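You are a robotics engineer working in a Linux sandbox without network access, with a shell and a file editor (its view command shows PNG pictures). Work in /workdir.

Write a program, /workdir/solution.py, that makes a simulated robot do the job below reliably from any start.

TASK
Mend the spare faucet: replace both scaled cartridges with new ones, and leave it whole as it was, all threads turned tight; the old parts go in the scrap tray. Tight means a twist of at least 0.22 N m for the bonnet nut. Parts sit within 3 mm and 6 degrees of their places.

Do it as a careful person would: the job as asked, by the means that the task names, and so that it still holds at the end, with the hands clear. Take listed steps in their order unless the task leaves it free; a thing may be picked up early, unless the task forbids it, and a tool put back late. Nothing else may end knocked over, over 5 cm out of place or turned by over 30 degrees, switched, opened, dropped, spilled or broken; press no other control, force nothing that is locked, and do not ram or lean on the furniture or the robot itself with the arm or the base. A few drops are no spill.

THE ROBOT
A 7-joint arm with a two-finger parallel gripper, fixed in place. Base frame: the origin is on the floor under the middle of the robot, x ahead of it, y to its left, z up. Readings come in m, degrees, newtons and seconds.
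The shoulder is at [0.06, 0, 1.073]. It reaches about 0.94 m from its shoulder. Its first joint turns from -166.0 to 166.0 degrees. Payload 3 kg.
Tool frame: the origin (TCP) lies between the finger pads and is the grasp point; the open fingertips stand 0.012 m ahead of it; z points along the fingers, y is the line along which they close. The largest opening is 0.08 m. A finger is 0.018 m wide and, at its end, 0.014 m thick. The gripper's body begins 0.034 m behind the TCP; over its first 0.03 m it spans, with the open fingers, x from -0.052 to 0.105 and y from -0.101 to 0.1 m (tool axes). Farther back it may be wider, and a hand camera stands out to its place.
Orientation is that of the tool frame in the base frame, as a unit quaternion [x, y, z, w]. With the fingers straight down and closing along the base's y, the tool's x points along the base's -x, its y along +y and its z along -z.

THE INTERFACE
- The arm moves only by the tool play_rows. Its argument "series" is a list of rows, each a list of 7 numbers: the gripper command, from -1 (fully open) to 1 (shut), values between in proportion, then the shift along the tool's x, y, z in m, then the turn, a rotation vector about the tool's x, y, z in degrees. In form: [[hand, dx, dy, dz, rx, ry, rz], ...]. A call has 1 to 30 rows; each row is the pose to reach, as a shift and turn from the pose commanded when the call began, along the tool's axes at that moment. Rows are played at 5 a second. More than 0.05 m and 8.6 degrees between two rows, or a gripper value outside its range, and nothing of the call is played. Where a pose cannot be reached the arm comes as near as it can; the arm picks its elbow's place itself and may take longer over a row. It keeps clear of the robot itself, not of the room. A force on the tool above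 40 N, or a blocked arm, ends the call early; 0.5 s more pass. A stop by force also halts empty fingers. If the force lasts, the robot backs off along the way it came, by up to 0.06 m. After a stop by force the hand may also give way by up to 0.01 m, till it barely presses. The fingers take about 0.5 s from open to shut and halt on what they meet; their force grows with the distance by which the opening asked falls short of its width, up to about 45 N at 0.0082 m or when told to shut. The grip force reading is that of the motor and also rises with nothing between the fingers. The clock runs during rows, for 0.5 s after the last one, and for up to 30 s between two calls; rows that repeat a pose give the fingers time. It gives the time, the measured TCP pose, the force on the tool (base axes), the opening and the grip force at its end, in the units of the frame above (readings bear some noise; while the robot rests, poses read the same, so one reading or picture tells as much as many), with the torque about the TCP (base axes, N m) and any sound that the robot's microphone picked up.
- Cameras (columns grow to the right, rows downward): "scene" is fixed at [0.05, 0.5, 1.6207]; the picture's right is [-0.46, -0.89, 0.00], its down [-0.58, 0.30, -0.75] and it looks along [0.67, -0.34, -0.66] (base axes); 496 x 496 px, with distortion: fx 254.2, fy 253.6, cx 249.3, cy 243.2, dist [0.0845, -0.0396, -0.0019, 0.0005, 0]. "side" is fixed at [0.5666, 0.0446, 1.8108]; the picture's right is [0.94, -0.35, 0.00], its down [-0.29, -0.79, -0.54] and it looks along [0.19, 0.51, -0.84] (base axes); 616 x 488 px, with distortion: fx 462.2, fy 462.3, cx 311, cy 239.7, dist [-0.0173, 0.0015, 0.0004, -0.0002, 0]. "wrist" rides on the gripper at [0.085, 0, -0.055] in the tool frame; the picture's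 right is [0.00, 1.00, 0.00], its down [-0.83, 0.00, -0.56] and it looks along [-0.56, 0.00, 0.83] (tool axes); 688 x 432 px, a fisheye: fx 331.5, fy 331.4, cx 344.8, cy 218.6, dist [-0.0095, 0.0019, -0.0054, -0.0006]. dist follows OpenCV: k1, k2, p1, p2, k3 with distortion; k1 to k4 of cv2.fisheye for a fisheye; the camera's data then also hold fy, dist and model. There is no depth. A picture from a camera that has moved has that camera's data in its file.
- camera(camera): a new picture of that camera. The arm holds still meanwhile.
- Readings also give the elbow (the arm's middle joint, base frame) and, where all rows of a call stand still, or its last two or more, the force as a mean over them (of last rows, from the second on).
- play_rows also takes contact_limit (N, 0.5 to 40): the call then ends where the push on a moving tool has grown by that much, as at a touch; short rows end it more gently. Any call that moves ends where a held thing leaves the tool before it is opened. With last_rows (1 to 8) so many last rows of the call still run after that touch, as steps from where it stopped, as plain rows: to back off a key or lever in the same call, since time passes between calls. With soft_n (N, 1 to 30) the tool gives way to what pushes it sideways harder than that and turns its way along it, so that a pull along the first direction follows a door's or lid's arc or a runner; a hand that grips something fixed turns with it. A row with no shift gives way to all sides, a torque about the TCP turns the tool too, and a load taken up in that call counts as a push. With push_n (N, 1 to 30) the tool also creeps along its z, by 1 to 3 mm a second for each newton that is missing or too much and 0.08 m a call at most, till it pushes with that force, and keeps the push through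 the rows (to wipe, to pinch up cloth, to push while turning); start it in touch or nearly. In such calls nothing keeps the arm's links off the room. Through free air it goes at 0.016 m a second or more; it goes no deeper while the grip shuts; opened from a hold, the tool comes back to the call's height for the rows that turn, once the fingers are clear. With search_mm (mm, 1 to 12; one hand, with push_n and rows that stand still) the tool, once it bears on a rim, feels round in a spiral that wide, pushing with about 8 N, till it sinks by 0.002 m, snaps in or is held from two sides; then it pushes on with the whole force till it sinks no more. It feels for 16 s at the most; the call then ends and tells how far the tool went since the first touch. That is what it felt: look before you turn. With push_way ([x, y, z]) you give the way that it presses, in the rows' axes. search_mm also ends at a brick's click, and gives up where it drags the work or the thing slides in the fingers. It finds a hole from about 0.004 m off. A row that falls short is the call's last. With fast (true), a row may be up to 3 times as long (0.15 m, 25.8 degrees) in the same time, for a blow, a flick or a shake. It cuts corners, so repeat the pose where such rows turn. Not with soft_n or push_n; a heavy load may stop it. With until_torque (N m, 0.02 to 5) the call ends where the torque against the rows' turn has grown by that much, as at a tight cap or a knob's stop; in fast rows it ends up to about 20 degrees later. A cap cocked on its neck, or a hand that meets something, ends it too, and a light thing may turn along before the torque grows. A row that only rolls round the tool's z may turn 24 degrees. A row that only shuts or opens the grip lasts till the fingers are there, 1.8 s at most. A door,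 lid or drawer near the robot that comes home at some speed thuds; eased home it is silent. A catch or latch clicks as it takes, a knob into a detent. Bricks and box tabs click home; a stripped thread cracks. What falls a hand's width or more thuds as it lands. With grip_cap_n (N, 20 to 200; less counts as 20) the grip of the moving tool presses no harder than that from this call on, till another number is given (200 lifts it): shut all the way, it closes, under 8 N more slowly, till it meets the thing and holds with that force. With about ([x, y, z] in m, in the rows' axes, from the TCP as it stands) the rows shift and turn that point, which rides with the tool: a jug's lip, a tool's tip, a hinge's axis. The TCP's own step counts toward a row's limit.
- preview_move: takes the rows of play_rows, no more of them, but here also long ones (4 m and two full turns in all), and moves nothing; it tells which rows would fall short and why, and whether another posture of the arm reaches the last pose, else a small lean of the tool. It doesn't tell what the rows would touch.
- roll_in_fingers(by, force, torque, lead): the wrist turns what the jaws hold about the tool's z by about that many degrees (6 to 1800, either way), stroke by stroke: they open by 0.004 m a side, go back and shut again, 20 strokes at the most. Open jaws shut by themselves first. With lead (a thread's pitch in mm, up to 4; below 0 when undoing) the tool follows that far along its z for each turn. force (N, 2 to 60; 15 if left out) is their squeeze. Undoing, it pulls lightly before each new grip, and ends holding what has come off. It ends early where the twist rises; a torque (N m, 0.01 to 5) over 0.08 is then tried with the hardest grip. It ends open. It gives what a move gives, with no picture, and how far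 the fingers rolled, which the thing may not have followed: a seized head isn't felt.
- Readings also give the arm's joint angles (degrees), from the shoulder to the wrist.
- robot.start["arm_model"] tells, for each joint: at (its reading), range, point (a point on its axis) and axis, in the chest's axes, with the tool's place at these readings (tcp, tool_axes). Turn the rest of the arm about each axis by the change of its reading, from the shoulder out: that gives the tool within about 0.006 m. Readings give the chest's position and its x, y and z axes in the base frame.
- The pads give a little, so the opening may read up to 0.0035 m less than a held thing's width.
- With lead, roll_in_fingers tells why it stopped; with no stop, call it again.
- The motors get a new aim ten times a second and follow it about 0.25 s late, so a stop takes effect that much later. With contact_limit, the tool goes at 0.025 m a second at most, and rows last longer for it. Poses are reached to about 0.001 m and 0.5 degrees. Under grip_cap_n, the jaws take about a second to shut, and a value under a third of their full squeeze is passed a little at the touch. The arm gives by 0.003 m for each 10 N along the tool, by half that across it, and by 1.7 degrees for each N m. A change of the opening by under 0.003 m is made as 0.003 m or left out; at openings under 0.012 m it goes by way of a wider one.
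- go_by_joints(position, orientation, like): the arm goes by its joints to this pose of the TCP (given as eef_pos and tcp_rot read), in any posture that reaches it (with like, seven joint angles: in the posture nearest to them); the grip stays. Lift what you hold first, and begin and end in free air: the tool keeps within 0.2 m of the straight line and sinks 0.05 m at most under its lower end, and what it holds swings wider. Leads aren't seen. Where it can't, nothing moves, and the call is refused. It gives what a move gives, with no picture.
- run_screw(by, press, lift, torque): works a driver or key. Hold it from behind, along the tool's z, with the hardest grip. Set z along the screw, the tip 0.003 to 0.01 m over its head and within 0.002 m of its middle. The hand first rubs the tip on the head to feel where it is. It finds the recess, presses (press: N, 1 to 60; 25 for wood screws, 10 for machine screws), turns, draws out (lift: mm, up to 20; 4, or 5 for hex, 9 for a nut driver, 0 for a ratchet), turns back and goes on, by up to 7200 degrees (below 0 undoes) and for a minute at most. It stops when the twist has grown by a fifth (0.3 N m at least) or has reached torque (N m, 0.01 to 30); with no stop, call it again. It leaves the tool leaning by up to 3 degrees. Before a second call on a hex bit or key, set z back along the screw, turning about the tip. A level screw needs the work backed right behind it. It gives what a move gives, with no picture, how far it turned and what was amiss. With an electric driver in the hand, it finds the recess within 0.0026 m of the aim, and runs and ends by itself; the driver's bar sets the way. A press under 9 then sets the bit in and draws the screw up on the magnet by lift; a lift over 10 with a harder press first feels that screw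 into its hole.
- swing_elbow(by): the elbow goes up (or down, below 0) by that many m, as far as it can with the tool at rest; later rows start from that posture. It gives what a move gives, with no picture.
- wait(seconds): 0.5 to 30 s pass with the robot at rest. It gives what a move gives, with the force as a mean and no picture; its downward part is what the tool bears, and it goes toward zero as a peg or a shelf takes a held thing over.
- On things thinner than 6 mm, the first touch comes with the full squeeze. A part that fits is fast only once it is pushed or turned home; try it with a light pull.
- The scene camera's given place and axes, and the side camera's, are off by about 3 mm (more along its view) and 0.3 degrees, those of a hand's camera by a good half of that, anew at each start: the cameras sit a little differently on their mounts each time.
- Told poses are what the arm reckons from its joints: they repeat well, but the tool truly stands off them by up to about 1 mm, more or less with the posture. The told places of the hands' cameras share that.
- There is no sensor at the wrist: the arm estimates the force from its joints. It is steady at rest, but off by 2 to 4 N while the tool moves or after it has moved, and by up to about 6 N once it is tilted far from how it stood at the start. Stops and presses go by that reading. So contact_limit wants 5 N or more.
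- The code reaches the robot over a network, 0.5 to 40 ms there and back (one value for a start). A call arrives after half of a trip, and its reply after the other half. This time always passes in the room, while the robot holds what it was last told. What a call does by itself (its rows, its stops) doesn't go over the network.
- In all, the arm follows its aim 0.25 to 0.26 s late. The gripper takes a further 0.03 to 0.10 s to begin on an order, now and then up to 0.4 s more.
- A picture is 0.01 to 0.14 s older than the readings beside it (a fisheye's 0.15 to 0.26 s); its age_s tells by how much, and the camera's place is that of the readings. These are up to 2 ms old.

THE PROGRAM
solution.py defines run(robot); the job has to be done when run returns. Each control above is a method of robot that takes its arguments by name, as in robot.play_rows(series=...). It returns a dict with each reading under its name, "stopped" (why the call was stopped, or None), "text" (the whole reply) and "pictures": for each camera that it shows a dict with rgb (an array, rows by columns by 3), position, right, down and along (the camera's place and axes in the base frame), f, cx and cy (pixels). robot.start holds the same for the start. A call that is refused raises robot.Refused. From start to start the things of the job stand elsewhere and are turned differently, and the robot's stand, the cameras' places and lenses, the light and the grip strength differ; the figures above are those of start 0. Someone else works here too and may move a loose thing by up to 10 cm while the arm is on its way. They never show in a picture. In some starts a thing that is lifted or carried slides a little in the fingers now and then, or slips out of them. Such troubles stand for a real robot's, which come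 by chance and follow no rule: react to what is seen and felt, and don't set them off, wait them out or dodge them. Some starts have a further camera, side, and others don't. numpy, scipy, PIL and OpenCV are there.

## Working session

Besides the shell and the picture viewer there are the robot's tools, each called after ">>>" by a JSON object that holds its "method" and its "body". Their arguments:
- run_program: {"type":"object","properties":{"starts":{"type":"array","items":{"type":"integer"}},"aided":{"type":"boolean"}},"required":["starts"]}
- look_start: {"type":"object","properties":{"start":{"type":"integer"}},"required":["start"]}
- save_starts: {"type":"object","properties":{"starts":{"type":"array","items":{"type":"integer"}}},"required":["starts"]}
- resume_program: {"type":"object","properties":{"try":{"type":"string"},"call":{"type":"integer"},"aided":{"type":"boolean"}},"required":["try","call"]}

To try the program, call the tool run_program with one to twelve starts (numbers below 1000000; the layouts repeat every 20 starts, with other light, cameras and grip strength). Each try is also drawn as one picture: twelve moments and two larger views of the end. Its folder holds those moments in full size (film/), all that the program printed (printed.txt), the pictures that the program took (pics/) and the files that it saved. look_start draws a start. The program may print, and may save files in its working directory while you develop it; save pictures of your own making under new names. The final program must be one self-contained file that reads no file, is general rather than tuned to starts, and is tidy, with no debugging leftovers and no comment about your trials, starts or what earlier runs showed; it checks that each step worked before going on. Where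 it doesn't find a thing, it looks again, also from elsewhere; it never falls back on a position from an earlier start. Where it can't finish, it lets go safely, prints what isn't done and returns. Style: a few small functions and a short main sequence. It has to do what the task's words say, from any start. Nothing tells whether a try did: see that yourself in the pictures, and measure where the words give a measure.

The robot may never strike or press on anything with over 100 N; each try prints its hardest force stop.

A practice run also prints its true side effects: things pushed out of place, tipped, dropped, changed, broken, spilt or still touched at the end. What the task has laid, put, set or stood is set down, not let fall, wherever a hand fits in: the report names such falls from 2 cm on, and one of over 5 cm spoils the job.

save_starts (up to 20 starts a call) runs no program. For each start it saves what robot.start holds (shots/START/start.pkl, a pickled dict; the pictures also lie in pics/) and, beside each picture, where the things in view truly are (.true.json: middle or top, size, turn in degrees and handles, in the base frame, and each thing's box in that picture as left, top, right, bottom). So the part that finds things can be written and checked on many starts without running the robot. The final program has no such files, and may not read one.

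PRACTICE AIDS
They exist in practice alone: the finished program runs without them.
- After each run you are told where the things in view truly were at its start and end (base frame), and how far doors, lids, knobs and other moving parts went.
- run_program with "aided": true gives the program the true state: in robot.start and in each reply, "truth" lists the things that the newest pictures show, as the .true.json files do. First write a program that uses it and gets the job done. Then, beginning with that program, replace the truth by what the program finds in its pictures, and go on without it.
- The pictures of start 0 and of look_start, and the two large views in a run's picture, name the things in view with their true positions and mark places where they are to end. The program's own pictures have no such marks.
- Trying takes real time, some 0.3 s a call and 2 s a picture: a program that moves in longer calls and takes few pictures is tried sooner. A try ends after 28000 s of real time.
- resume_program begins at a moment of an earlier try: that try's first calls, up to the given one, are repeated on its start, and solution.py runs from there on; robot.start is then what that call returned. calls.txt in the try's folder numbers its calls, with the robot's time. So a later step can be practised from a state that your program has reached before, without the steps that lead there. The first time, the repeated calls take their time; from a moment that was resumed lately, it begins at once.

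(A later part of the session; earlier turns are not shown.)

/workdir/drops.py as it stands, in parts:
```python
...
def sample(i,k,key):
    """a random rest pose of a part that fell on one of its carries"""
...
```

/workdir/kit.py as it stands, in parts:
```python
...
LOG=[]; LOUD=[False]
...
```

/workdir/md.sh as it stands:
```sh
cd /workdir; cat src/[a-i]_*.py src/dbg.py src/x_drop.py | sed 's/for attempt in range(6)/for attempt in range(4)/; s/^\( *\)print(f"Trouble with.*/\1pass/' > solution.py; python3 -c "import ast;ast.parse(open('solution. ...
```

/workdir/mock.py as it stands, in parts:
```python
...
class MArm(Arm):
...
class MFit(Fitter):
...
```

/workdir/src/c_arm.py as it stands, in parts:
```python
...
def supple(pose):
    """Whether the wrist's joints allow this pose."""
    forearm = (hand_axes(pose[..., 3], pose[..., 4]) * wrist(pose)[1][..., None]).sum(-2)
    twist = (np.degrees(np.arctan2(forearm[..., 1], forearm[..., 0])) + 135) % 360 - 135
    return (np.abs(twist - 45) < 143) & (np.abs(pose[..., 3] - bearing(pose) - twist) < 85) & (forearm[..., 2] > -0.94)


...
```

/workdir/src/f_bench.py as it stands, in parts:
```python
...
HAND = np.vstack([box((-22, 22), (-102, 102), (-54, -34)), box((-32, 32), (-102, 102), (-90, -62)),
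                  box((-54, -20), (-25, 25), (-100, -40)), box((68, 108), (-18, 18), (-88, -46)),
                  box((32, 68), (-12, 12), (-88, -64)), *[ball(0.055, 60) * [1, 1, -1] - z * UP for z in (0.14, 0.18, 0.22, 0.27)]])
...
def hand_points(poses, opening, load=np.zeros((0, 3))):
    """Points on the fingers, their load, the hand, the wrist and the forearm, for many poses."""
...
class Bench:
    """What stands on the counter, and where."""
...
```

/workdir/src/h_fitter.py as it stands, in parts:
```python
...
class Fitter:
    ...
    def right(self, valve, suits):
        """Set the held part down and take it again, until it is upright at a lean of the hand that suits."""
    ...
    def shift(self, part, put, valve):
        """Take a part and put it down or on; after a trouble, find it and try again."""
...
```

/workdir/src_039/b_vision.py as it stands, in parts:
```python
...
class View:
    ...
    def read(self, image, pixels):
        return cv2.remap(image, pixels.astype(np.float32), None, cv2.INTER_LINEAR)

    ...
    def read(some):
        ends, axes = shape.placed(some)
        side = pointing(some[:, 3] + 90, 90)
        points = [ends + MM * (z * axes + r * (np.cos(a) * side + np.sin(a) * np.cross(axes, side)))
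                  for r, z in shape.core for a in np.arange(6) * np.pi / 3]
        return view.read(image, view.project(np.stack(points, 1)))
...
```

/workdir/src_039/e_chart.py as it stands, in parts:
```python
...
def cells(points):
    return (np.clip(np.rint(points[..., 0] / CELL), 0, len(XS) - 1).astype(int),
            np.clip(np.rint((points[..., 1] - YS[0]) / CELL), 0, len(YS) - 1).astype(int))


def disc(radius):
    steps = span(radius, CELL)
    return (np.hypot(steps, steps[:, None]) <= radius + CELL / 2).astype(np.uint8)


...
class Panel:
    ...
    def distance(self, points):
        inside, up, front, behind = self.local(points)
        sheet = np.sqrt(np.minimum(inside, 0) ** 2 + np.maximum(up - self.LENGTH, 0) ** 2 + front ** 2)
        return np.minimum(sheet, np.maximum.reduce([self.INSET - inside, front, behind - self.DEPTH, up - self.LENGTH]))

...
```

```bash
cd /workdir; cat > t50.py <<'E'
from drops import *
import mock
from mock import MArm,MFit
from multiprocessing import Pool
_route=Bench.route
def route(self,start,end,opening,load):
    path=_route(self,start,end,opening,load)
    heights = cv2.dilate(self.heights(self.parts), disc(0.008))
    steps = np.vstack([np.linspace(a, b, 2 + int(np.linalg.norm((b - a) / [0.01, 0.01, 0.01, 5, 5]))) for a, b in zip([start, *path], path)])
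    points = hand_points(steps, opening, load)
    ov=points[..., 2] - heights[cells(points)]
    over, aside = ov.min(1), self.panel.distance(points).min(1)
    h=(0.014 - over).clip(0).sum() , 3 * (0.012 - aside).clip(0).sum() , 0.03 * (~supple(steps)).sum()
    if sum(h)>0.03:
        k=over.argmin()
        LOG.append(f'HZ {np.round(h,3)} minover {over.min()*1000:.0f} at step {k}/{len(steps)} pt {ov[k].argmin()}/{len(HAND)}+{len(load)} minaside {aside.min()*1000:.0f} unsupple {np.flatnonzero(~supple(steps)).tolist()} {np.round(start,3)} -> {np.round(end,3)} n={len(path)}')
    return path
Bench.route=route
def job(a):
    cv2.setNumThreads(1); LOG.clear(); b,p,valve,rec=sample(*a,'nut'); p.astray=True; b.parts.append(p)
    f=MFit(MArm(np.r_[b.valves[0].foot[:2],1.08,120,0]),b)
    try: f.shift(p,lambda v:f.right(v,lambda lean:abs(lean)<2),valve)
    except (Trouble,RuntimeError) as e: pass
    return a,'\n   '.join(['']+[l for l in LOG if l.startswith('HZ')])
with Pool(2) as P:
    for r in P.imap(job,eval(sys.argv[1])): print(*r,flush=True)
E
python3 t50.py "[(0,1),(1,0),(2,0),(3,1),(5,0)]" 2>&1 | cut -c1-330
```

```text
(0, 1) 
   HZ [0.254 0.    0.   ] minover -36 at step 0/64 pt 1283/1282+60 minaside 98 unsupple [] [ 0.53   0.332  0.917 35.211 10.   ] -> [  0.525   0.55    0.918 -39.789  10.   ] n=7
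(1, 0) 
   HZ [0.261 0.    0.   ] minover -44 at step 24/25 pt 47/1282+0 minaside 214 unsupple [] [  0.556   0.284   1.08  120.      0.   ] -> [ 0.682  0.225  0.923 80.947 35.   ] n=1
   HZ [0.376 0.    0.   ] minover -51 at step 0/49 pt 47/1282+60 minaside 210 unsupple [] [ 0.682  0.225  0.917 80.947 35.   ] -> [  0.679   0.309   0.92  170.947 -31.   ] n=5
(2, 0) 
   HZ [0.033 0.    0.   ] minover 4 at step 35/38 pt 957/1282+0 minaside 95 unsupple [] [  0.481   0.42    1.08  120.      0.   ] -> [  0.394   0.599   0.923 144.022   5.   ] n=5
   HZ [0.092 0.    0.   ] minover -10 at step 0/59 pt 957/1282+60 minaside 92 unsupple [] [  0.394   0.599   0.91  144.022   5.   ] -> [  0.368   0.363   0.911 234.022   5.   ] n=5
   HZ [0.214 0.    0.   ] minover -32 at step 16/17 pt 240/1282+60 minaside 324 unsupple [] [  0.363   0.364   0.911 164.022  45.   ] -> [  0.368   0.332   0.915 149.022 -31.   ] n=1
   HZ [0.192 0.    0.   ] minover -33 at step 0/8 pt 240/1282+0 minaside 360 unsupple [] [  0.368   0.332   0.915 149.022 -31.   ] -> [  0.37    0.331   0.915 164.022   0.   ] n=1
(3, 1) 
   HZ [0.149 0.    0.   ] minover -20 at step 0/38 pt 1299/1282+0 minaside 13 unsupple [] [  0.404   0.723   0.915 163.319  45.   ] -> [ 0.4    0.724  0.915 73.319  0.   ] n=5
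(5, 0) 
   HZ [0.197 0.    0.   ] minover -28 at step 80/83 pt 287/1282+60 minaside 72 unsupple [] [  0.649   0.354   0.917 -22.996  -5.   ] -> [  0.417   0.521   0.918 187.004  -5.   ] n=5
   HZ [0.163 0.    0.   ] minover -22 at step 0/30 pt 287/1282+0 minaside 74 unsupple [] [  0.417   0.521   0.924 187.004  -5.   ] -> [  0.408   0.521   0.924 167.004  45.   ] n=5
```

```bash
cd /workdir; python3 - <<'E'
import re
s=open('src/x_drop.py').read()
s=re.sub(r"DROPS = .*", "DROPS = lambda pick: ['set bonnet', 'offer bonnet']", s)
open('src/x_drop.py','w').write(s)
E
./md.sh
```

```text
1635 solution.py
```

>>> {"method": "run_program", "body": {"starts": [0,1,2,3,4,5,6,7,8,9], "aided": true}}

```text
start 0: the program ran to its end; ended at 1058 s after 461 calls; force stops 0; side effects: fc nut hot on the floor; picture: runs/040_start0/film.png
truly, at the start (base frame, m): spare faucet middle [0.606, 0.457, 0.919], turned -86.0 degrees; brass cartridge middle [0.648, 0.632, 0.9], turned -70.0 degrees; trim sleeve middle [0.629, 0.534, 0.928], turned -86.0 degrees; brass cartridge middle [0.701, 0.651, 0.9], turned -70.0 degrees; trim sleeve middle [0.641, 0.385, 0.928], turned -86.0 degrees; hot knob middle [0.629, 0.534, 0.968], turned -86.0 degrees; cold knob middle [0.641, 0.385, 0.968], turned -86.0 degrees; scrap tray top [0.636, 0.237, 0.864], turned -103.0 degrees; scrap tray middle [0.636, 0.237, 0.872], turned -103.0 degrees; salt crock middle [0.818, 0.235, 0.898], turned -90.0 degrees
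truly, at the end (base frame, m): spare faucet middle [0.614, 0.462, 0.919], turned -81.0 degrees; brass cartridge middle [0.541, 0.364, 0.894], turned -42.0 degrees; trim sleeve middle [0.525, 0.641, 0.882], turned -56.0 degrees; brass cartridge middle [0.631, 0.542, 0.94], turned -72.0 degrees; trim sleeve middle [0.655, 0.393, 0.928], turned -81.0 degrees; hot knob middle [0.524, 0.641, 0.921], turned -56.0 degrees; cold knob middle [0.655, 0.393, 0.968], turned -81.0 degrees; scaled cartridge middle [0.645, 0.234, 0.898], turned -84.0 degrees; scrap tray top [0.636, 0.237, 0.864], turned -103.0 degrees; glass blending bowl middle [0.812, 0.372, 0.885], turned -90.0 degrees; scrap tray middle [0.636, 0.237, 0.872], turned -103.0 degrees; salt crock middle [0.818, 0.235, 0.898], turned -90.0 degrees; tablet press middle [0.85, 0.48, 0.886], turned -90.0 degrees; vitamin tablet middle [0.776, 0.574, 0.867], turned -90.0 degrees; salt scoop middle [0.925, 0.323, 0.87], turned -90.0 degrees; tablet press lever middle [0.943, 0.48, 1.017], turned to 95.0 degrees (shut 0.0, open 95.0)
truly, parts that move: tablet press lever turns from 0 (shut) to 95 (open) degrees: 95 at the start, 95 to 95 on the way, 95 at the end; top right bench drawer slides from 0 (shut) to 359 (open) mm: 0 at the start, 0 to 0 on the way, 0 at the end; saturday morning lid turns from 0 (shut) to 110 (open) degrees: -0 at the start, -0 to -0 on the way, -0 at the end; friday morning lid turns from 0 (shut) to 110 (open) degrees: -0 at the start, -0 to -0 on the way, -0 at the end; thursday morning lid turns from 0 (shut) to 110 (open) degrees: -0 at the start, -0 to -0 on the way, -0 at the end; mirror dimmer turns from 0 (shut) to 120 (open) degrees: 0 at the start, 0 to 0 on the way, 0 at the end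; makeup mirror head turns from 0 (shut) to 35 (open) degrees: -0 at the start, -0 to -0 on the way, -0 at the end
Not mended: the cold and the hot side, because the bonnet nut could not be dealt with.
cpu 535

start 1: the program ran to its end; ended at 852 s after 397 calls; force stops 0; side effects: none; picture: runs/040_start1/film.png
truly, at the start (base frame, m): spare faucet middle [0.539, 0.362, 0.919], turned -99.0 degrees; brass cartridge middle [0.587, 0.596, 0.894], turned -35.0 degrees; trim sleeve middle [0.58, 0.432, 0.928], turned -99.0 degrees; brass cartridge middle [0.461, 0.533, 0.894], turned 79.0 degrees; trim sleeve middle [0.557, 0.283, 0.928], turned -99.0 degrees; hot knob middle [0.58, 0.432, 0.968], turned -99.0 degrees; cold knob middle [0.557, 0.283, 0.968], turned -99.0 degrees; scrap tray top [0.52, 0.154, 0.864], turned -88.0 degrees; scrap tray middle [0.52, 0.154, 0.872], turned -88.0 degrees
truly, at the end (base frame, m): spare faucet middle [0.539, 0.362, 0.919], turned -99.0 degrees; brass cartridge middle [0.587, 0.596, 0.894], turned -35.0 degrees; trim sleeve middle [0.661, 0.181, 0.882], turned -144.0 degrees; brass cartridge middle [0.581, 0.431, 0.94], turned 80.0 degrees; trim sleeve middle [0.557, 0.283, 0.928], turned -99.0 degrees; hot knob middle [0.661, 0.181, 0.921], turned -144.0 degrees; cold knob middle [0.557, 0.283, 0.968], turned -99.0 degrees; scaled cartridge middle [0.526, 0.152, 0.898], turned -51.0 degrees; scrap tray top [0.52, 0.154, 0.864], turned -88.0 degrees; scrap tray middle [0.52, 0.154, 0.872], turned -88.0 degrees; salt crock middle [0.768, 0.135, 0.898], turned -90.0 degrees; glass blending bowl middle [0.79, 0.262, 0.885], turned -84.0 degrees; top right bench drawer middle [0.616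, 0.346, 0.714], slid to 0.0 (shut 0.0, open 0.359)
truly, parts that move: tablet press lever turns from 0 (shut) to 95 (open) degrees: 95 at the start, 95 to 95 on the way, 95 at the end; saturday morning lid turns from 0 (shut) to 110 (open) degrees: -0 at the start, -0 to -0 on the way, -0 at the end; friday morning lid turns from 0 (shut) to 110 (open) degrees: -0 at the start, -0 to -0 on the way, -0 at the end; thursday morning lid turns from 0 (shut) to 110 (open) degrees: -0 at the start, -0 to -0 on the way, -0 at the end; top right bench drawer slides from 0 (shut) to 359 (open) mm: 0 at the start, 0 to 0 on the way, 0 at the end; mirror dimmer turns from 0 (shut) to 120 (open) degrees: 0 at the start, 0 to 0 on the way, 0 at the end
Not mended: the cold and the hot side, because the bonnet nut could not be dealt with.
cpu 369

start 2: the program ran to its end; ended at 751 s after 350 calls; force stops 0; side effects: fc nut hot on the floor; picture: runs/040_start2/film.png
truly, at the start (base frame, m): spare faucet middle [0.459, 0.497, 0.919], turned -95.0 degrees; brass cartridge middle [0.58, 0.725, 0.894], turned 117.0 degrees; trim sleeve middle [0.495, 0.569, 0.928], turned -95.0 degrees; brass cartridge middle [0.351, 0.663, 0.894], turned 19.0 degrees; trim sleeve middle [0.481, 0.42, 0.928], turned -95.0 degrees; hot knob middle [0.495, 0.569, 0.968], turned -95.0 degrees; cold knob middle [0.481, 0.42, 0.968], turned -95.0 degrees; scrap tray top [0.478, 0.272, 0.864], turned -92.0 degrees; scrap tray middle [0.478, 0.272, 0.872], turned -92.0 degrees; salt crock middle [0.668, 0.285, 0.898], turned -90.0 degrees
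truly, at the end (base frame, m): spare faucet middle [0.458, 0.497, 0.919], turned -95.0 degrees; brass cartridge middle [0.58, 0.725, 0.894], turned 117.0 degrees; trim sleeve middle [0.406, 0.716, 0.882], turned -125.0 degrees; brass cartridge middle [0.494, 0.571, 0.94], turned 19.0 degrees; trim sleeve middle [0.481, 0.42, 0.928], turned -95.0 degrees; hot knob middle [0.406, 0.716, 0.921], turned -125.0 degrees; cold knob middle [0.481, 0.42, 0.968], turned -95.0 degrees; scaled cartridge middle [0.48, 0.264, 0.898], turned -124.0 degrees; scrap tray top [0.478, 0.272, 0.864], turned -92.0 degrees; scrap tray middle [0.478, 0.272, 0.872], turned -92.0 degrees; salt crock middle [0.668, 0.285, 0.898], turned -90.0 degrees; glass blending bowl middle [0.662, 0.422, 0.885], turned -90.0 degrees; salt scoop middle [0.775, 0.373, 0.87], turned -90.0 degrees; top right bench drawer middle [0.516, 0.496, 0.714], slid to 0.0 (shut 0.0, open 0.359)
truly, parts that move: tablet press lever turns from 0 (shut) to 95 (open) degrees: 95 at the start, 95 to 95 on the way, 95 at the end; saturday morning lid turns from 0 (shut) to 110 (open) degrees: -0 at the start, -0 to -0 on the way, -0 at the end; friday morning lid turns from 0 (shut) to 110 (open) degrees: -0 at the start, -0 to -0 on the way, -0 at the end; top right bench drawer slides from 0 (shut) to 359 (open) mm: 0 at the start, 0 to 0 on the way, 0 at the end; thursday morning lid turns from 0 (shut) to 110 (open) degrees: -0 at the start, -0 to -0 on the way, -0 at the end; mirror dimmer turns from 0 (shut) to 120 (open) degrees: 0 at the start, 0 to 0 on the way, 0 at the end; makeup mirror head turns from 0 (shut) to 35 (open) degrees: -0 at the start, -0 to -0 on the way, -0 at the end
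Not mended: the cold and the hot side, because the bonnet nut could not be dealt with.
cpu 310

start 3: the program ran to its end; ended at 656 s after 327 calls; force stops 0; side effects: none; picture: runs/040_start3/film.png
truly, at the start (base frame, m): spare faucet middle [0.478, 0.494, 0.919], turned -93.0 degrees; brass cartridge middle [0.408, 0.665, 0.894], turned -14.0 degrees; trim sleeve middle [0.512, 0.568, 0.928], turned -93.0 degrees; brass cartridge middle [0.624, 0.601, 0.894], turned -172.0 degrees; trim sleeve middle [0.504, 0.418, 0.928], turned -93.0 degrees; hot knob middle [0.512, 0.568, 0.968], turned -93.0 degrees; cold knob middle [0.504, 0.418, 0.968], turned -93.0 degrees; scrap tray top [0.467, 0.284, 0.864], turned -93.0 degrees; scrap tray middle [0.467, 0.284, 0.872], turned -93.0 degrees
truly, at the end (base frame, m): spare faucet middle [0.478, 0.494, 0.919], turned -93.0 degrees; brass cartridge middle [0.408, 0.665, 0.894], turned -14.0 degrees; trim sleeve middle [0.512, 0.567, 0.928], turned -91.0 degrees; brass cartridge middle [0.512, 0.568, 0.94], turned -170.0 degrees; trim sleeve middle [0.504, 0.418, 0.928], turned -93.0 degrees; hot knob middle [0.512, 0.567, 0.968], turned -93.0 degrees; cold knob middle [0.504, 0.418, 0.968], turned -93.0 degrees; scaled cartridge middle [0.472, 0.28, 0.898], turned -94.0 degrees; scrap tray top [0.467, 0.284, 0.864], turned -93.0 degrees; cartridge holder middle [0.555, 0.695, 0.871], turned -90.0 degrees; vitamin tablet middle [0.676, 0.624, 0.867], turned -90.0 degrees; vitamin tablet middle [0.676, 0.652, 0.867], turned -90.0 degrees; tablet dish middle [0.69, 0.65, 0.868], turned -90.0 degrees; vitamin tablet middle [0.676, 0.68, 0.867], turned -90.0 degrees; calcium tablet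 middle [0.704, 0.624, 0.867], turned -90.0 degrees; calcium tablet middle [0.704, 0.652, 0.867], turned -90.0 degrees
truly, parts that move: saturday morning lid turns from 0 (shut) to 110 (open) degrees: -0 at the start, -0 to -0 on the way, -0 at the end; top right bench drawer slides from 0 (shut) to 359 (open) mm: 0 at the start, 0 to 0 on the way, 0 at the end; tablet press lever turns from 0 (shut) to 95 (open) degrees: 95 at the start, 95 to 95 on the way, 95 at the end; friday morning lid turns from 0 (shut) to 110 (open) degrees: -0 at the start, -0 to -0 on the way, -0 at the end
Not mended: the cold and the hot side, because one side is enough.
cpu 195

start 4: the program ran to its end; ended at 711 s after 361 calls; force stops 0; side effects: fc nut hot on the floor; picture: runs/040_start4/film.png
truly, at the start (base frame, m): spare faucet middle [0.448, 0.453, 0.919], turned -86.0 degrees; brass cartridge middle [0.596, 0.582, 0.894], turned 54.0 degrees; trim sleeve middle [0.472, 0.53, 0.928], turned -86.0 degrees; brass cartridge middle [0.591, 0.5, 0.894], turned -52.0 degrees; trim sleeve middle [0.483, 0.381, 0.928], turned -86.0 degrees; hot knob middle [0.472, 0.53, 0.968], turned -86.0 degrees; cold knob middle [0.483, 0.381, 0.968], turned -86.0 degrees; scrap tray top [0.528, 0.233, 0.864], turned -85.0 degrees
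truly, at the end (base frame, m): spare faucet middle [0.448, 0.453, 0.919], turned -86.0 degrees; brass cartridge middle [0.596, 0.582, 0.894], turned 54.0 degrees; trim sleeve middle [0.427, 0.633, 0.882], turned -55.0 degrees; brass cartridge middle [0.472, 0.531, 0.94], turned -53.0 degrees; trim sleeve middle [0.484, 0.381, 0.928], turned -86.0 degrees; bonnet nut middle [0.127, 0.704, 0.013], turned 167.0 degrees; hot knob middle [0.428, 0.633, 0.921], turned -56.0 degrees; cold knob middle [0.484, 0.381, 0.968], turned -86.0 degrees; scaled cartridge middle [0.533, 0.228, 0.898], turned -86.0 degrees; scrap tray top [0.528, 0.233, 0.864], turned -85.0 degrees; cartridge holder middle [0.555, 0.645, 0.871], turned -90.0 degrees; vitamin tablet middle [0.676, 0.574, 0.867], turned -90.0 degrees; scrap tray middle [0.528, 0.233, 0.872], turned -85.0 degrees; vitamin tablet middle [0.676, 0.602, 0.867], turned -90.0 degrees; calcium tablet middle [0.704, 0.574, 0.867], turned -90.0 degrees; tablet dish middle [0.69, 0.6, 0.868], turned -90.0 degrees
truly, parts that move: saturday morning lid turns from 0 (shut) to 110 (open) degrees: -0 at the start, -0 to -0 on the way, -0 at the end; top right bench drawer slides from 0 (shut) to 359 (open) mm: 0 at the start, 0 to 0 on the way, 0 at the end; friday morning lid turns from 0 (shut) to 110 (open) degrees: -0 at the start, -0 to -0 on the way, -0 at the end
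Not mended: the cold and the hot side, because the bonnet nut could not be dealt with.
cpu 252

start 5: the program ran to its end; ended at 775 s after 361 calls; force stops 0; side effects: none; picture: runs/040_start5/film.png
truly, at the start (base frame, m): spare faucet middle [0.489, 0.4, 0.919], turned -93.0 degrees; brass cartridge middle [0.455, 0.56, 0.894], turned -65.0 degrees; trim sleeve middle [0.522, 0.474, 0.928], turned -93.0 degrees; brass cartridge middle [0.445, 0.624, 0.894], turned 36.0 degrees; trim sleeve middle [0.515, 0.324, 0.928], turned -93.0 degrees; hot knob middle [0.522, 0.474, 0.968], turned -93.0 degrees; cold knob middle [0.515, 0.324, 0.968], turned -93.0 degrees; scrap tray top [0.477, 0.185, 0.864], turned -102.0 degrees; scrap tray middle [0.477, 0.185, 0.872], turned -102.0 degrees
truly, at the end (base frame, m): spare faucet middle [0.489, 0.4, 0.919], turned -93.0 degrees; brass cartridge middle [0.523, 0.474, 0.94], turned -68.0 degrees; trim sleeve middle [0.41, 0.32, 0.882], turned -92.0 degrees; brass cartridge middle [0.445, 0.624, 0.894], turned 36.0 degrees; trim sleeve middle [0.515, 0.324, 0.928], turned -93.0 degrees; bonnet nut middle [0.628, -0.72, 0.498], turned -130.0 degrees; hot knob middle [0.411, 0.32, 0.921], turned -91.0 degrees; cold knob middle [0.515, 0.324, 0.968], turned -93.0 degrees; scaled cartridge middle [0.48, 0.182, 0.898], turned -75.0 degrees; scrap tray top [0.477, 0.185, 0.864], turned -102.0 degrees; scrap tray middle [0.477, 0.185, 0.872], turned -102.0 degrees; salt crock middle [0.718, 0.185, 0.898], turned -90.0 degrees; glass blending bowl middle [0.712, 0.322, 0.885], turned -90.0 degrees; top right bench drawer middle [0.566, 0.396, 0.714], slid to 0.0 (shut 0.0, open 0.359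); salt scoop middle [0.825, 0.273, 0.87], turned -90.0 degrees; tablet press middle [0.75, 0.43, 0.886], turned -90.0 degrees
truly, parts that move: tablet press lever turns from 0 (shut) to 95 (open) degrees: 95 at the start, 95 to 95 on the way, 95 at the end; saturday morning lid turns from 0 (shut) to 110 (open) degrees: -0 at the start, -0 to -0 on the way, -0 at the end; friday morning lid turns from 0 (shut) to 110 (open) degrees: -0 at the start, -0 to -0 on the way, -0 at the end; top right bench drawer slides from 0 (shut) to 359 (open) mm: 0 at the start, 0 to 0 on the way, 0 at the end; mirror dimmer turns from 0 (shut) to 120 (open) degrees: 0 at the start, 0 to 0 on the way, 0 at the end; makeup mirror head turns from 0 (shut) to 35 (open) degrees: -0 at the start, -0 to -0 on the way, -0 at the end
Not mended: the cold and the hot side, because the bonnet nut could not be dealt with.
cpu 305

start 6: the program ran to its end; ended at 840 s after 392 calls; force stops 0; side effects: none; picture: runs/040_start6/film.png
truly, at the start (base frame, m): spare faucet middle [0.535, 0.47, 0.919], turned -80.0 degrees; brass cartridge middle [0.667, 0.36, 0.894], turned 94.0 degrees; trim sleeve middle [0.551, 0.549, 0.928], turned -80.0 degrees; brass cartridge middle [0.607, 0.659, 0.9], turned -95.0 degrees; trim sleeve middle [0.576, 0.401, 0.928], turned -80.0 degrees; hot knob middle [0.551, 0.549, 0.968], turned -80.0 degrees; cold knob middle [0.576, 0.401, 0.968], turned -80.0 degrees; scrap tray top [0.555, 0.244, 0.864], turned -93.0 degrees
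truly, at the end (base frame, m): spare faucet middle [0.535, 0.47, 0.919], turned -80.0 degrees; brass cartridge middle [0.667, 0.36, 0.894], turned 94.0 degrees; trim sleeve middle [0.466, 0.671, 0.882], turned -96.0 degrees; brass cartridge middle [0.552, 0.55, 0.94], turned -52.0 degrees; trim sleeve middle [0.576, 0.401, 0.928], turned -80.0 degrees; hot knob middle [0.466, 0.67, 0.921], turned -96.0 degrees; cold knob middle [0.576, 0.401, 0.968], turned -80.0 degrees; scaled cartridge middle [0.564, 0.244, 0.898], turned -79.0 degrees; scrap tray top [0.555, 0.244, 0.864], turned -93.0 degrees; scrap tray middle [0.555, 0.244, 0.872], turned -93.0 degrees; salt crock middle [0.768, 0.235, 0.898], turned -90.0 degrees; glass blending bowl middle [0.762, 0.372, 0.885], turned -90.0 degrees; salt scoop middle [0.875, 0.323, 0.87], turned -90.0 degrees; top right bench drawer middle [0.616, 0.446, 0.714], slid to 0.0 (shut 0.0, open 0.359)
truly, parts that move: tablet press lever turns from 0 (shut) to 95 (open) degrees: 95 at the start, 95 to 95 on the way, 95 at the end; saturday morning lid turns from 0 (shut) to 110 (open) degrees: -0 at the start, -0 to -0 on the way, -0 at the end; friday morning lid turns from 0 (shut) to 110 (open) degrees: -0 at the start, -0 to -0 on the way, -0 at the end; top right bench drawer slides from 0 (shut) to 359 (open) mm: 0 at the start, 0 to 0 on the way, 0 at the end; thursday morning lid turns from 0 (shut) to 110 (open) degrees: -0 at the start, -0 to -0 on the way, -0 at the end; wednesday morning lid turns from 0 (shut) to 110 (open) degrees: -0 at the start, -0 to -0 on the way, -0 at the end; mirror dimmer turns from 0 (shut) to 120 (open) degrees: 0 at the start, 0 to 0 on the way, 0 at the end; makeup mirror head turns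 from 0 (shut) to 35 (open) degrees: -0 at the start, -0 to -0 on the way, -0 at the end
Not mended: the cold and the hot side, because the bonnet nut could not be dealt with.
cpu 358

start 7: the program ran to its end; ended at 782 s after 378 calls; force stops 0; side effects: none; picture: runs/040_start7/film.png
truly, at the start (base frame, m): spare faucet middle [0.557, 0.305, 0.919], turned -96.0 degrees; brass cartridge middle [0.502, 0.469, 0.894], turned 90.0 degrees; trim sleeve middle [0.594, 0.377, 0.928], turned -96.0 degrees; brass cartridge middle [0.705, 0.179, 0.894], turned -73.0 degrees; trim sleeve middle [0.579, 0.228, 0.928], turned -96.0 degrees; hot knob middle [0.594, 0.377, 0.968], turned -96.0 degrees; cold knob middle [0.579, 0.228, 0.968], turned -96.0 degrees; scrap tray top [0.626, 0.087, 0.864], turned -86.0 degrees; scrap tray middle [0.626, 0.087, 0.872], turned -86.0 degrees
truly, at the end (base frame, m): spare faucet middle [0.557, 0.305, 0.919], turned -96.0 degrees; brass cartridge middle [0.594, 0.377, 0.94], turned 89.0 degrees; trim sleeve middle [0.594, 0.378, 0.928], turned -97.0 degrees; brass cartridge middle [0.705, 0.179, 0.894], turned -73.0 degrees; trim sleeve middle [0.579, 0.228, 0.928], turned -96.0 degrees; hot knob middle [0.594, 0.377, 0.968], turned -97.0 degrees; cold knob middle [0.579, 0.228, 0.968], turned -96.0 degrees; scaled cartridge middle [0.631, 0.085, 0.898], turned -56.0 degrees; scrap tray top [0.626, 0.087, 0.864], turned -86.0 degrees; cartridge holder middle [0.655, 0.495, 0.871], turned -90.0 degrees; vitamin tablet middle [0.776, 0.424, 0.867], turned -90.0 degrees; vitamin tablet middle [0.776, 0.452, 0.867], turned -90.0 degrees; vitamin tablet middle [0.776, 0.48, 0.867], turned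 -90.0 degrees; tablet dish middle [0.79, 0.45, 0.868], turned -90.0 degrees; calcium tablet middle [0.804, 0.424, 0.867], turned -90.0 degrees; calcium tablet middle [0.804, 0.452, 0.867], turned -90.0 degrees
truly, parts that move: saturday morning lid turns from 0 (shut) to 110 (open) degrees: -0 at the start, -0 to -0 on the way, -0 at the end; friday morning lid turns from 0 (shut) to 110 (open) degrees: -0 at the start, -0 to -0 on the way, -0 at the end; thursday morning lid turns from 0 (shut) to 110 (open) degrees: -0 at the start, -0 to -0 on the way, -0 at the end; top right bench drawer slides from 0 (shut) to 359 (open) mm: 0 at the start, 0 to 0 on the way, 0 at the end; tablet press lever turns from 0 (shut) to 95 (open) degrees: 95 at the start, 95 to 95 on the way, 95 at the end
Not mended: the cold and the hot side, because one side is enough.
cpu 236

start 8: the program ran to its end; ended at 717 s after 339 calls; force stops 0; side effects: fc nut hot on the floor; picture: runs/040_start8/film.png
truly, at the start (base frame, m): spare faucet middle [0.498, 0.506, 0.919], turned -107.0 degrees; brass cartridge middle [0.469, 0.694, 0.894], turned 10.0 degrees; trim sleeve middle [0.549, 0.569, 0.928], turned -107.0 degrees; brass cartridge middle [0.421, 0.735, 0.894], turned -73.0 degrees; trim sleeve middle [0.504, 0.426, 0.928], turned -107.0 degrees; hot knob middle [0.549, 0.569, 0.968], turned -107.0 degrees; cold knob middle [0.504, 0.426, 0.968], turned -107.0 degrees; scrap tray top [0.529, 0.274, 0.864], turned -93.0 degrees; scrap tray middle [0.529, 0.274, 0.872], turned -93.0 degrees; cartridge holder middle [0.555, 0.695, 0.871], turned -90.0 degrees
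truly, at the end (base frame, m): spare faucet middle [0.498, 0.506, 0.919], turned -107.0 degrees; brass cartridge middle [0.55, 0.569, 0.94], turned 9.0 degrees; trim sleeve middle [0.622, 0.403, 0.882], turned -137.0 degrees; brass cartridge middle [0.421, 0.735, 0.894], turned -73.0 degrees; trim sleeve middle [0.504, 0.425, 0.928], turned -107.0 degrees; bonnet nut middle [0.231, 1.218, 0.018], turned 85.0 degrees; hot knob middle [0.621, 0.404, 0.921], turned -137.0 degrees; cold knob middle [0.504, 0.425, 0.968], turned -107.0 degrees; scrap tray top [0.529, 0.274, 0.864], turned -93.0 degrees; cartridge holder middle [0.555, 0.695, 0.871], turned -90.0 degrees; vitamin tablet middle [0.676, 0.624, 0.867], turned -90.0 degrees; vitamin tablet middle [0.676, 0.652, 0.867], turned -90.0 degrees; vitamin tablet middle [0.676, 0.68, 0.867], turned -90.0 degrees; tablet dish middle [0.69, 0.65, 0.868], turned -90.0 degrees; calcium tablet middle [0.704, 0.624, 0.867], turned -90.0 degrees; calcium tablet middle [0.704, 0.652, 0.867], turned -90.0 degrees
truly, parts that move: tablet press lever turns from 0 (shut) to 95 (open) degrees: 95 at the start, 95 to 95 on the way, 95 at the end; saturday morning lid turns from 0 (shut) to 110 (open) degrees: -0 at the start, -0 to -0 on the way, -0 at the end; top right bench drawer slides from 0 (shut) to 359 (open) mm: 0 at the start, 0 to 0 on the way, 0 at the end; mirror dimmer turns from 0 (shut) to 120 (open) degrees: 0 at the start, 0 to 0 on the way, 0 at the end; friday morning lid turns from 0 (shut) to 110 (open) degrees: -0 at the start, -0 to -0 on the way, -0 at the end; thursday morning lid turns from 0 (shut) to 110 (open) degrees: -0 at the start, -0 to -0 on the way, -0 at the end
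Not mended: the cold and the hot side, because the bonnet nut could not be dealt with.
cpu 298

start 9: the program ran to its end; ended at 719 s after 345 calls; force stops 0; side effects: fc nut hot on the floor; picture: runs/040_start9/film.png
truly, at the start (base frame, m): spare faucet middle [0.518, 0.367, 0.919], turned -86.0 degrees; brass cartridge middle [0.546, 0.557, 0.9], turned -66.0 degrees; trim sleeve middle [0.543, 0.443, 0.928], turned -86.0 degrees; brass cartridge middle [0.441, 0.585, 0.894], turned 159.0 degrees; trim sleeve middle [0.553, 0.294, 0.928], turned -86.0 degrees; hot knob middle [0.543, 0.443, 0.968], turned -86.0 degrees; cold knob middle [0.553, 0.294, 0.968], turned -86.0 degrees; scrap tray top [0.51, 0.157, 0.864], turned -82.0 degrees; scrap tray middle [0.51, 0.157, 0.872], turned -82.0 degrees; salt crock middle [0.718, 0.135, 0.898], turned -90.0 degrees; glass blending bowl middle [0.712, 0.272, 0.885], turned -90.0 degrees
truly, at the end (base frame, m): spare faucet middle [0.518, 0.367, 0.919], turned -86.0 degrees; brass cartridge middle [0.544, 0.444, 0.94], turned -66.0 degrees; trim sleeve middle [0.419, 0.437, 0.882], turned -161.0 degrees; brass cartridge middle [0.441, 0.585, 0.894], turned 159.0 degrees; trim sleeve middle [0.553, 0.294, 0.928], turned -86.0 degrees; hot knob middle [0.419, 0.437, 0.921], turned -161.0 degrees; cold knob middle [0.553, 0.294, 0.968], turned -86.0 degrees; scaled cartridge middle [0.51, 0.153, 0.898], turned -24.0 degrees; scrap tray top [0.51, 0.157, 0.864], turned -82.0 degrees; scrap tray middle [0.51, 0.157, 0.872], turned -82.0 degrees; salt crock middle [0.718, 0.135, 0.898], turned -90.0 degrees; top right bench drawer middle [0.566, 0.346, 0.714], slid to 0.0 (shut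 0.0, open 0.359); glass blending bowl middle [0.712, 0.272, 0.885], turned -90.0 degrees
truly, parts that move: tablet press lever turns from 0 (shut) to 95 (open) degrees: 95 at the start, 95 to 95 on the way, 95 at the end; saturday morning lid turns from 0 (shut) to 110 (open) degrees: -0 at the start, -0 to -0 on the way, -0 at the end; friday morning lid turns from 0 (shut) to 110 (open) degrees: -0 at the start, -0 to -0 on the way, -0 at the end; thursday morning lid turns from 0 (shut) to 110 (open) degrees: -0 at the start, -0 to -0 on the way, -0 at the end; top right bench drawer slides from 0 (shut) to 359 (open) mm: 0 at the start, 0 to 0 on the way, 0 at the end; wednesday morning lid turns from 0 (shut) to 110 (open) degrees: -0 at the start, -0 to -0 on the way, -0 at the end
Not mended: the cold and the hot side, because the bonnet nut could not be dealt with.
cpu 309
```

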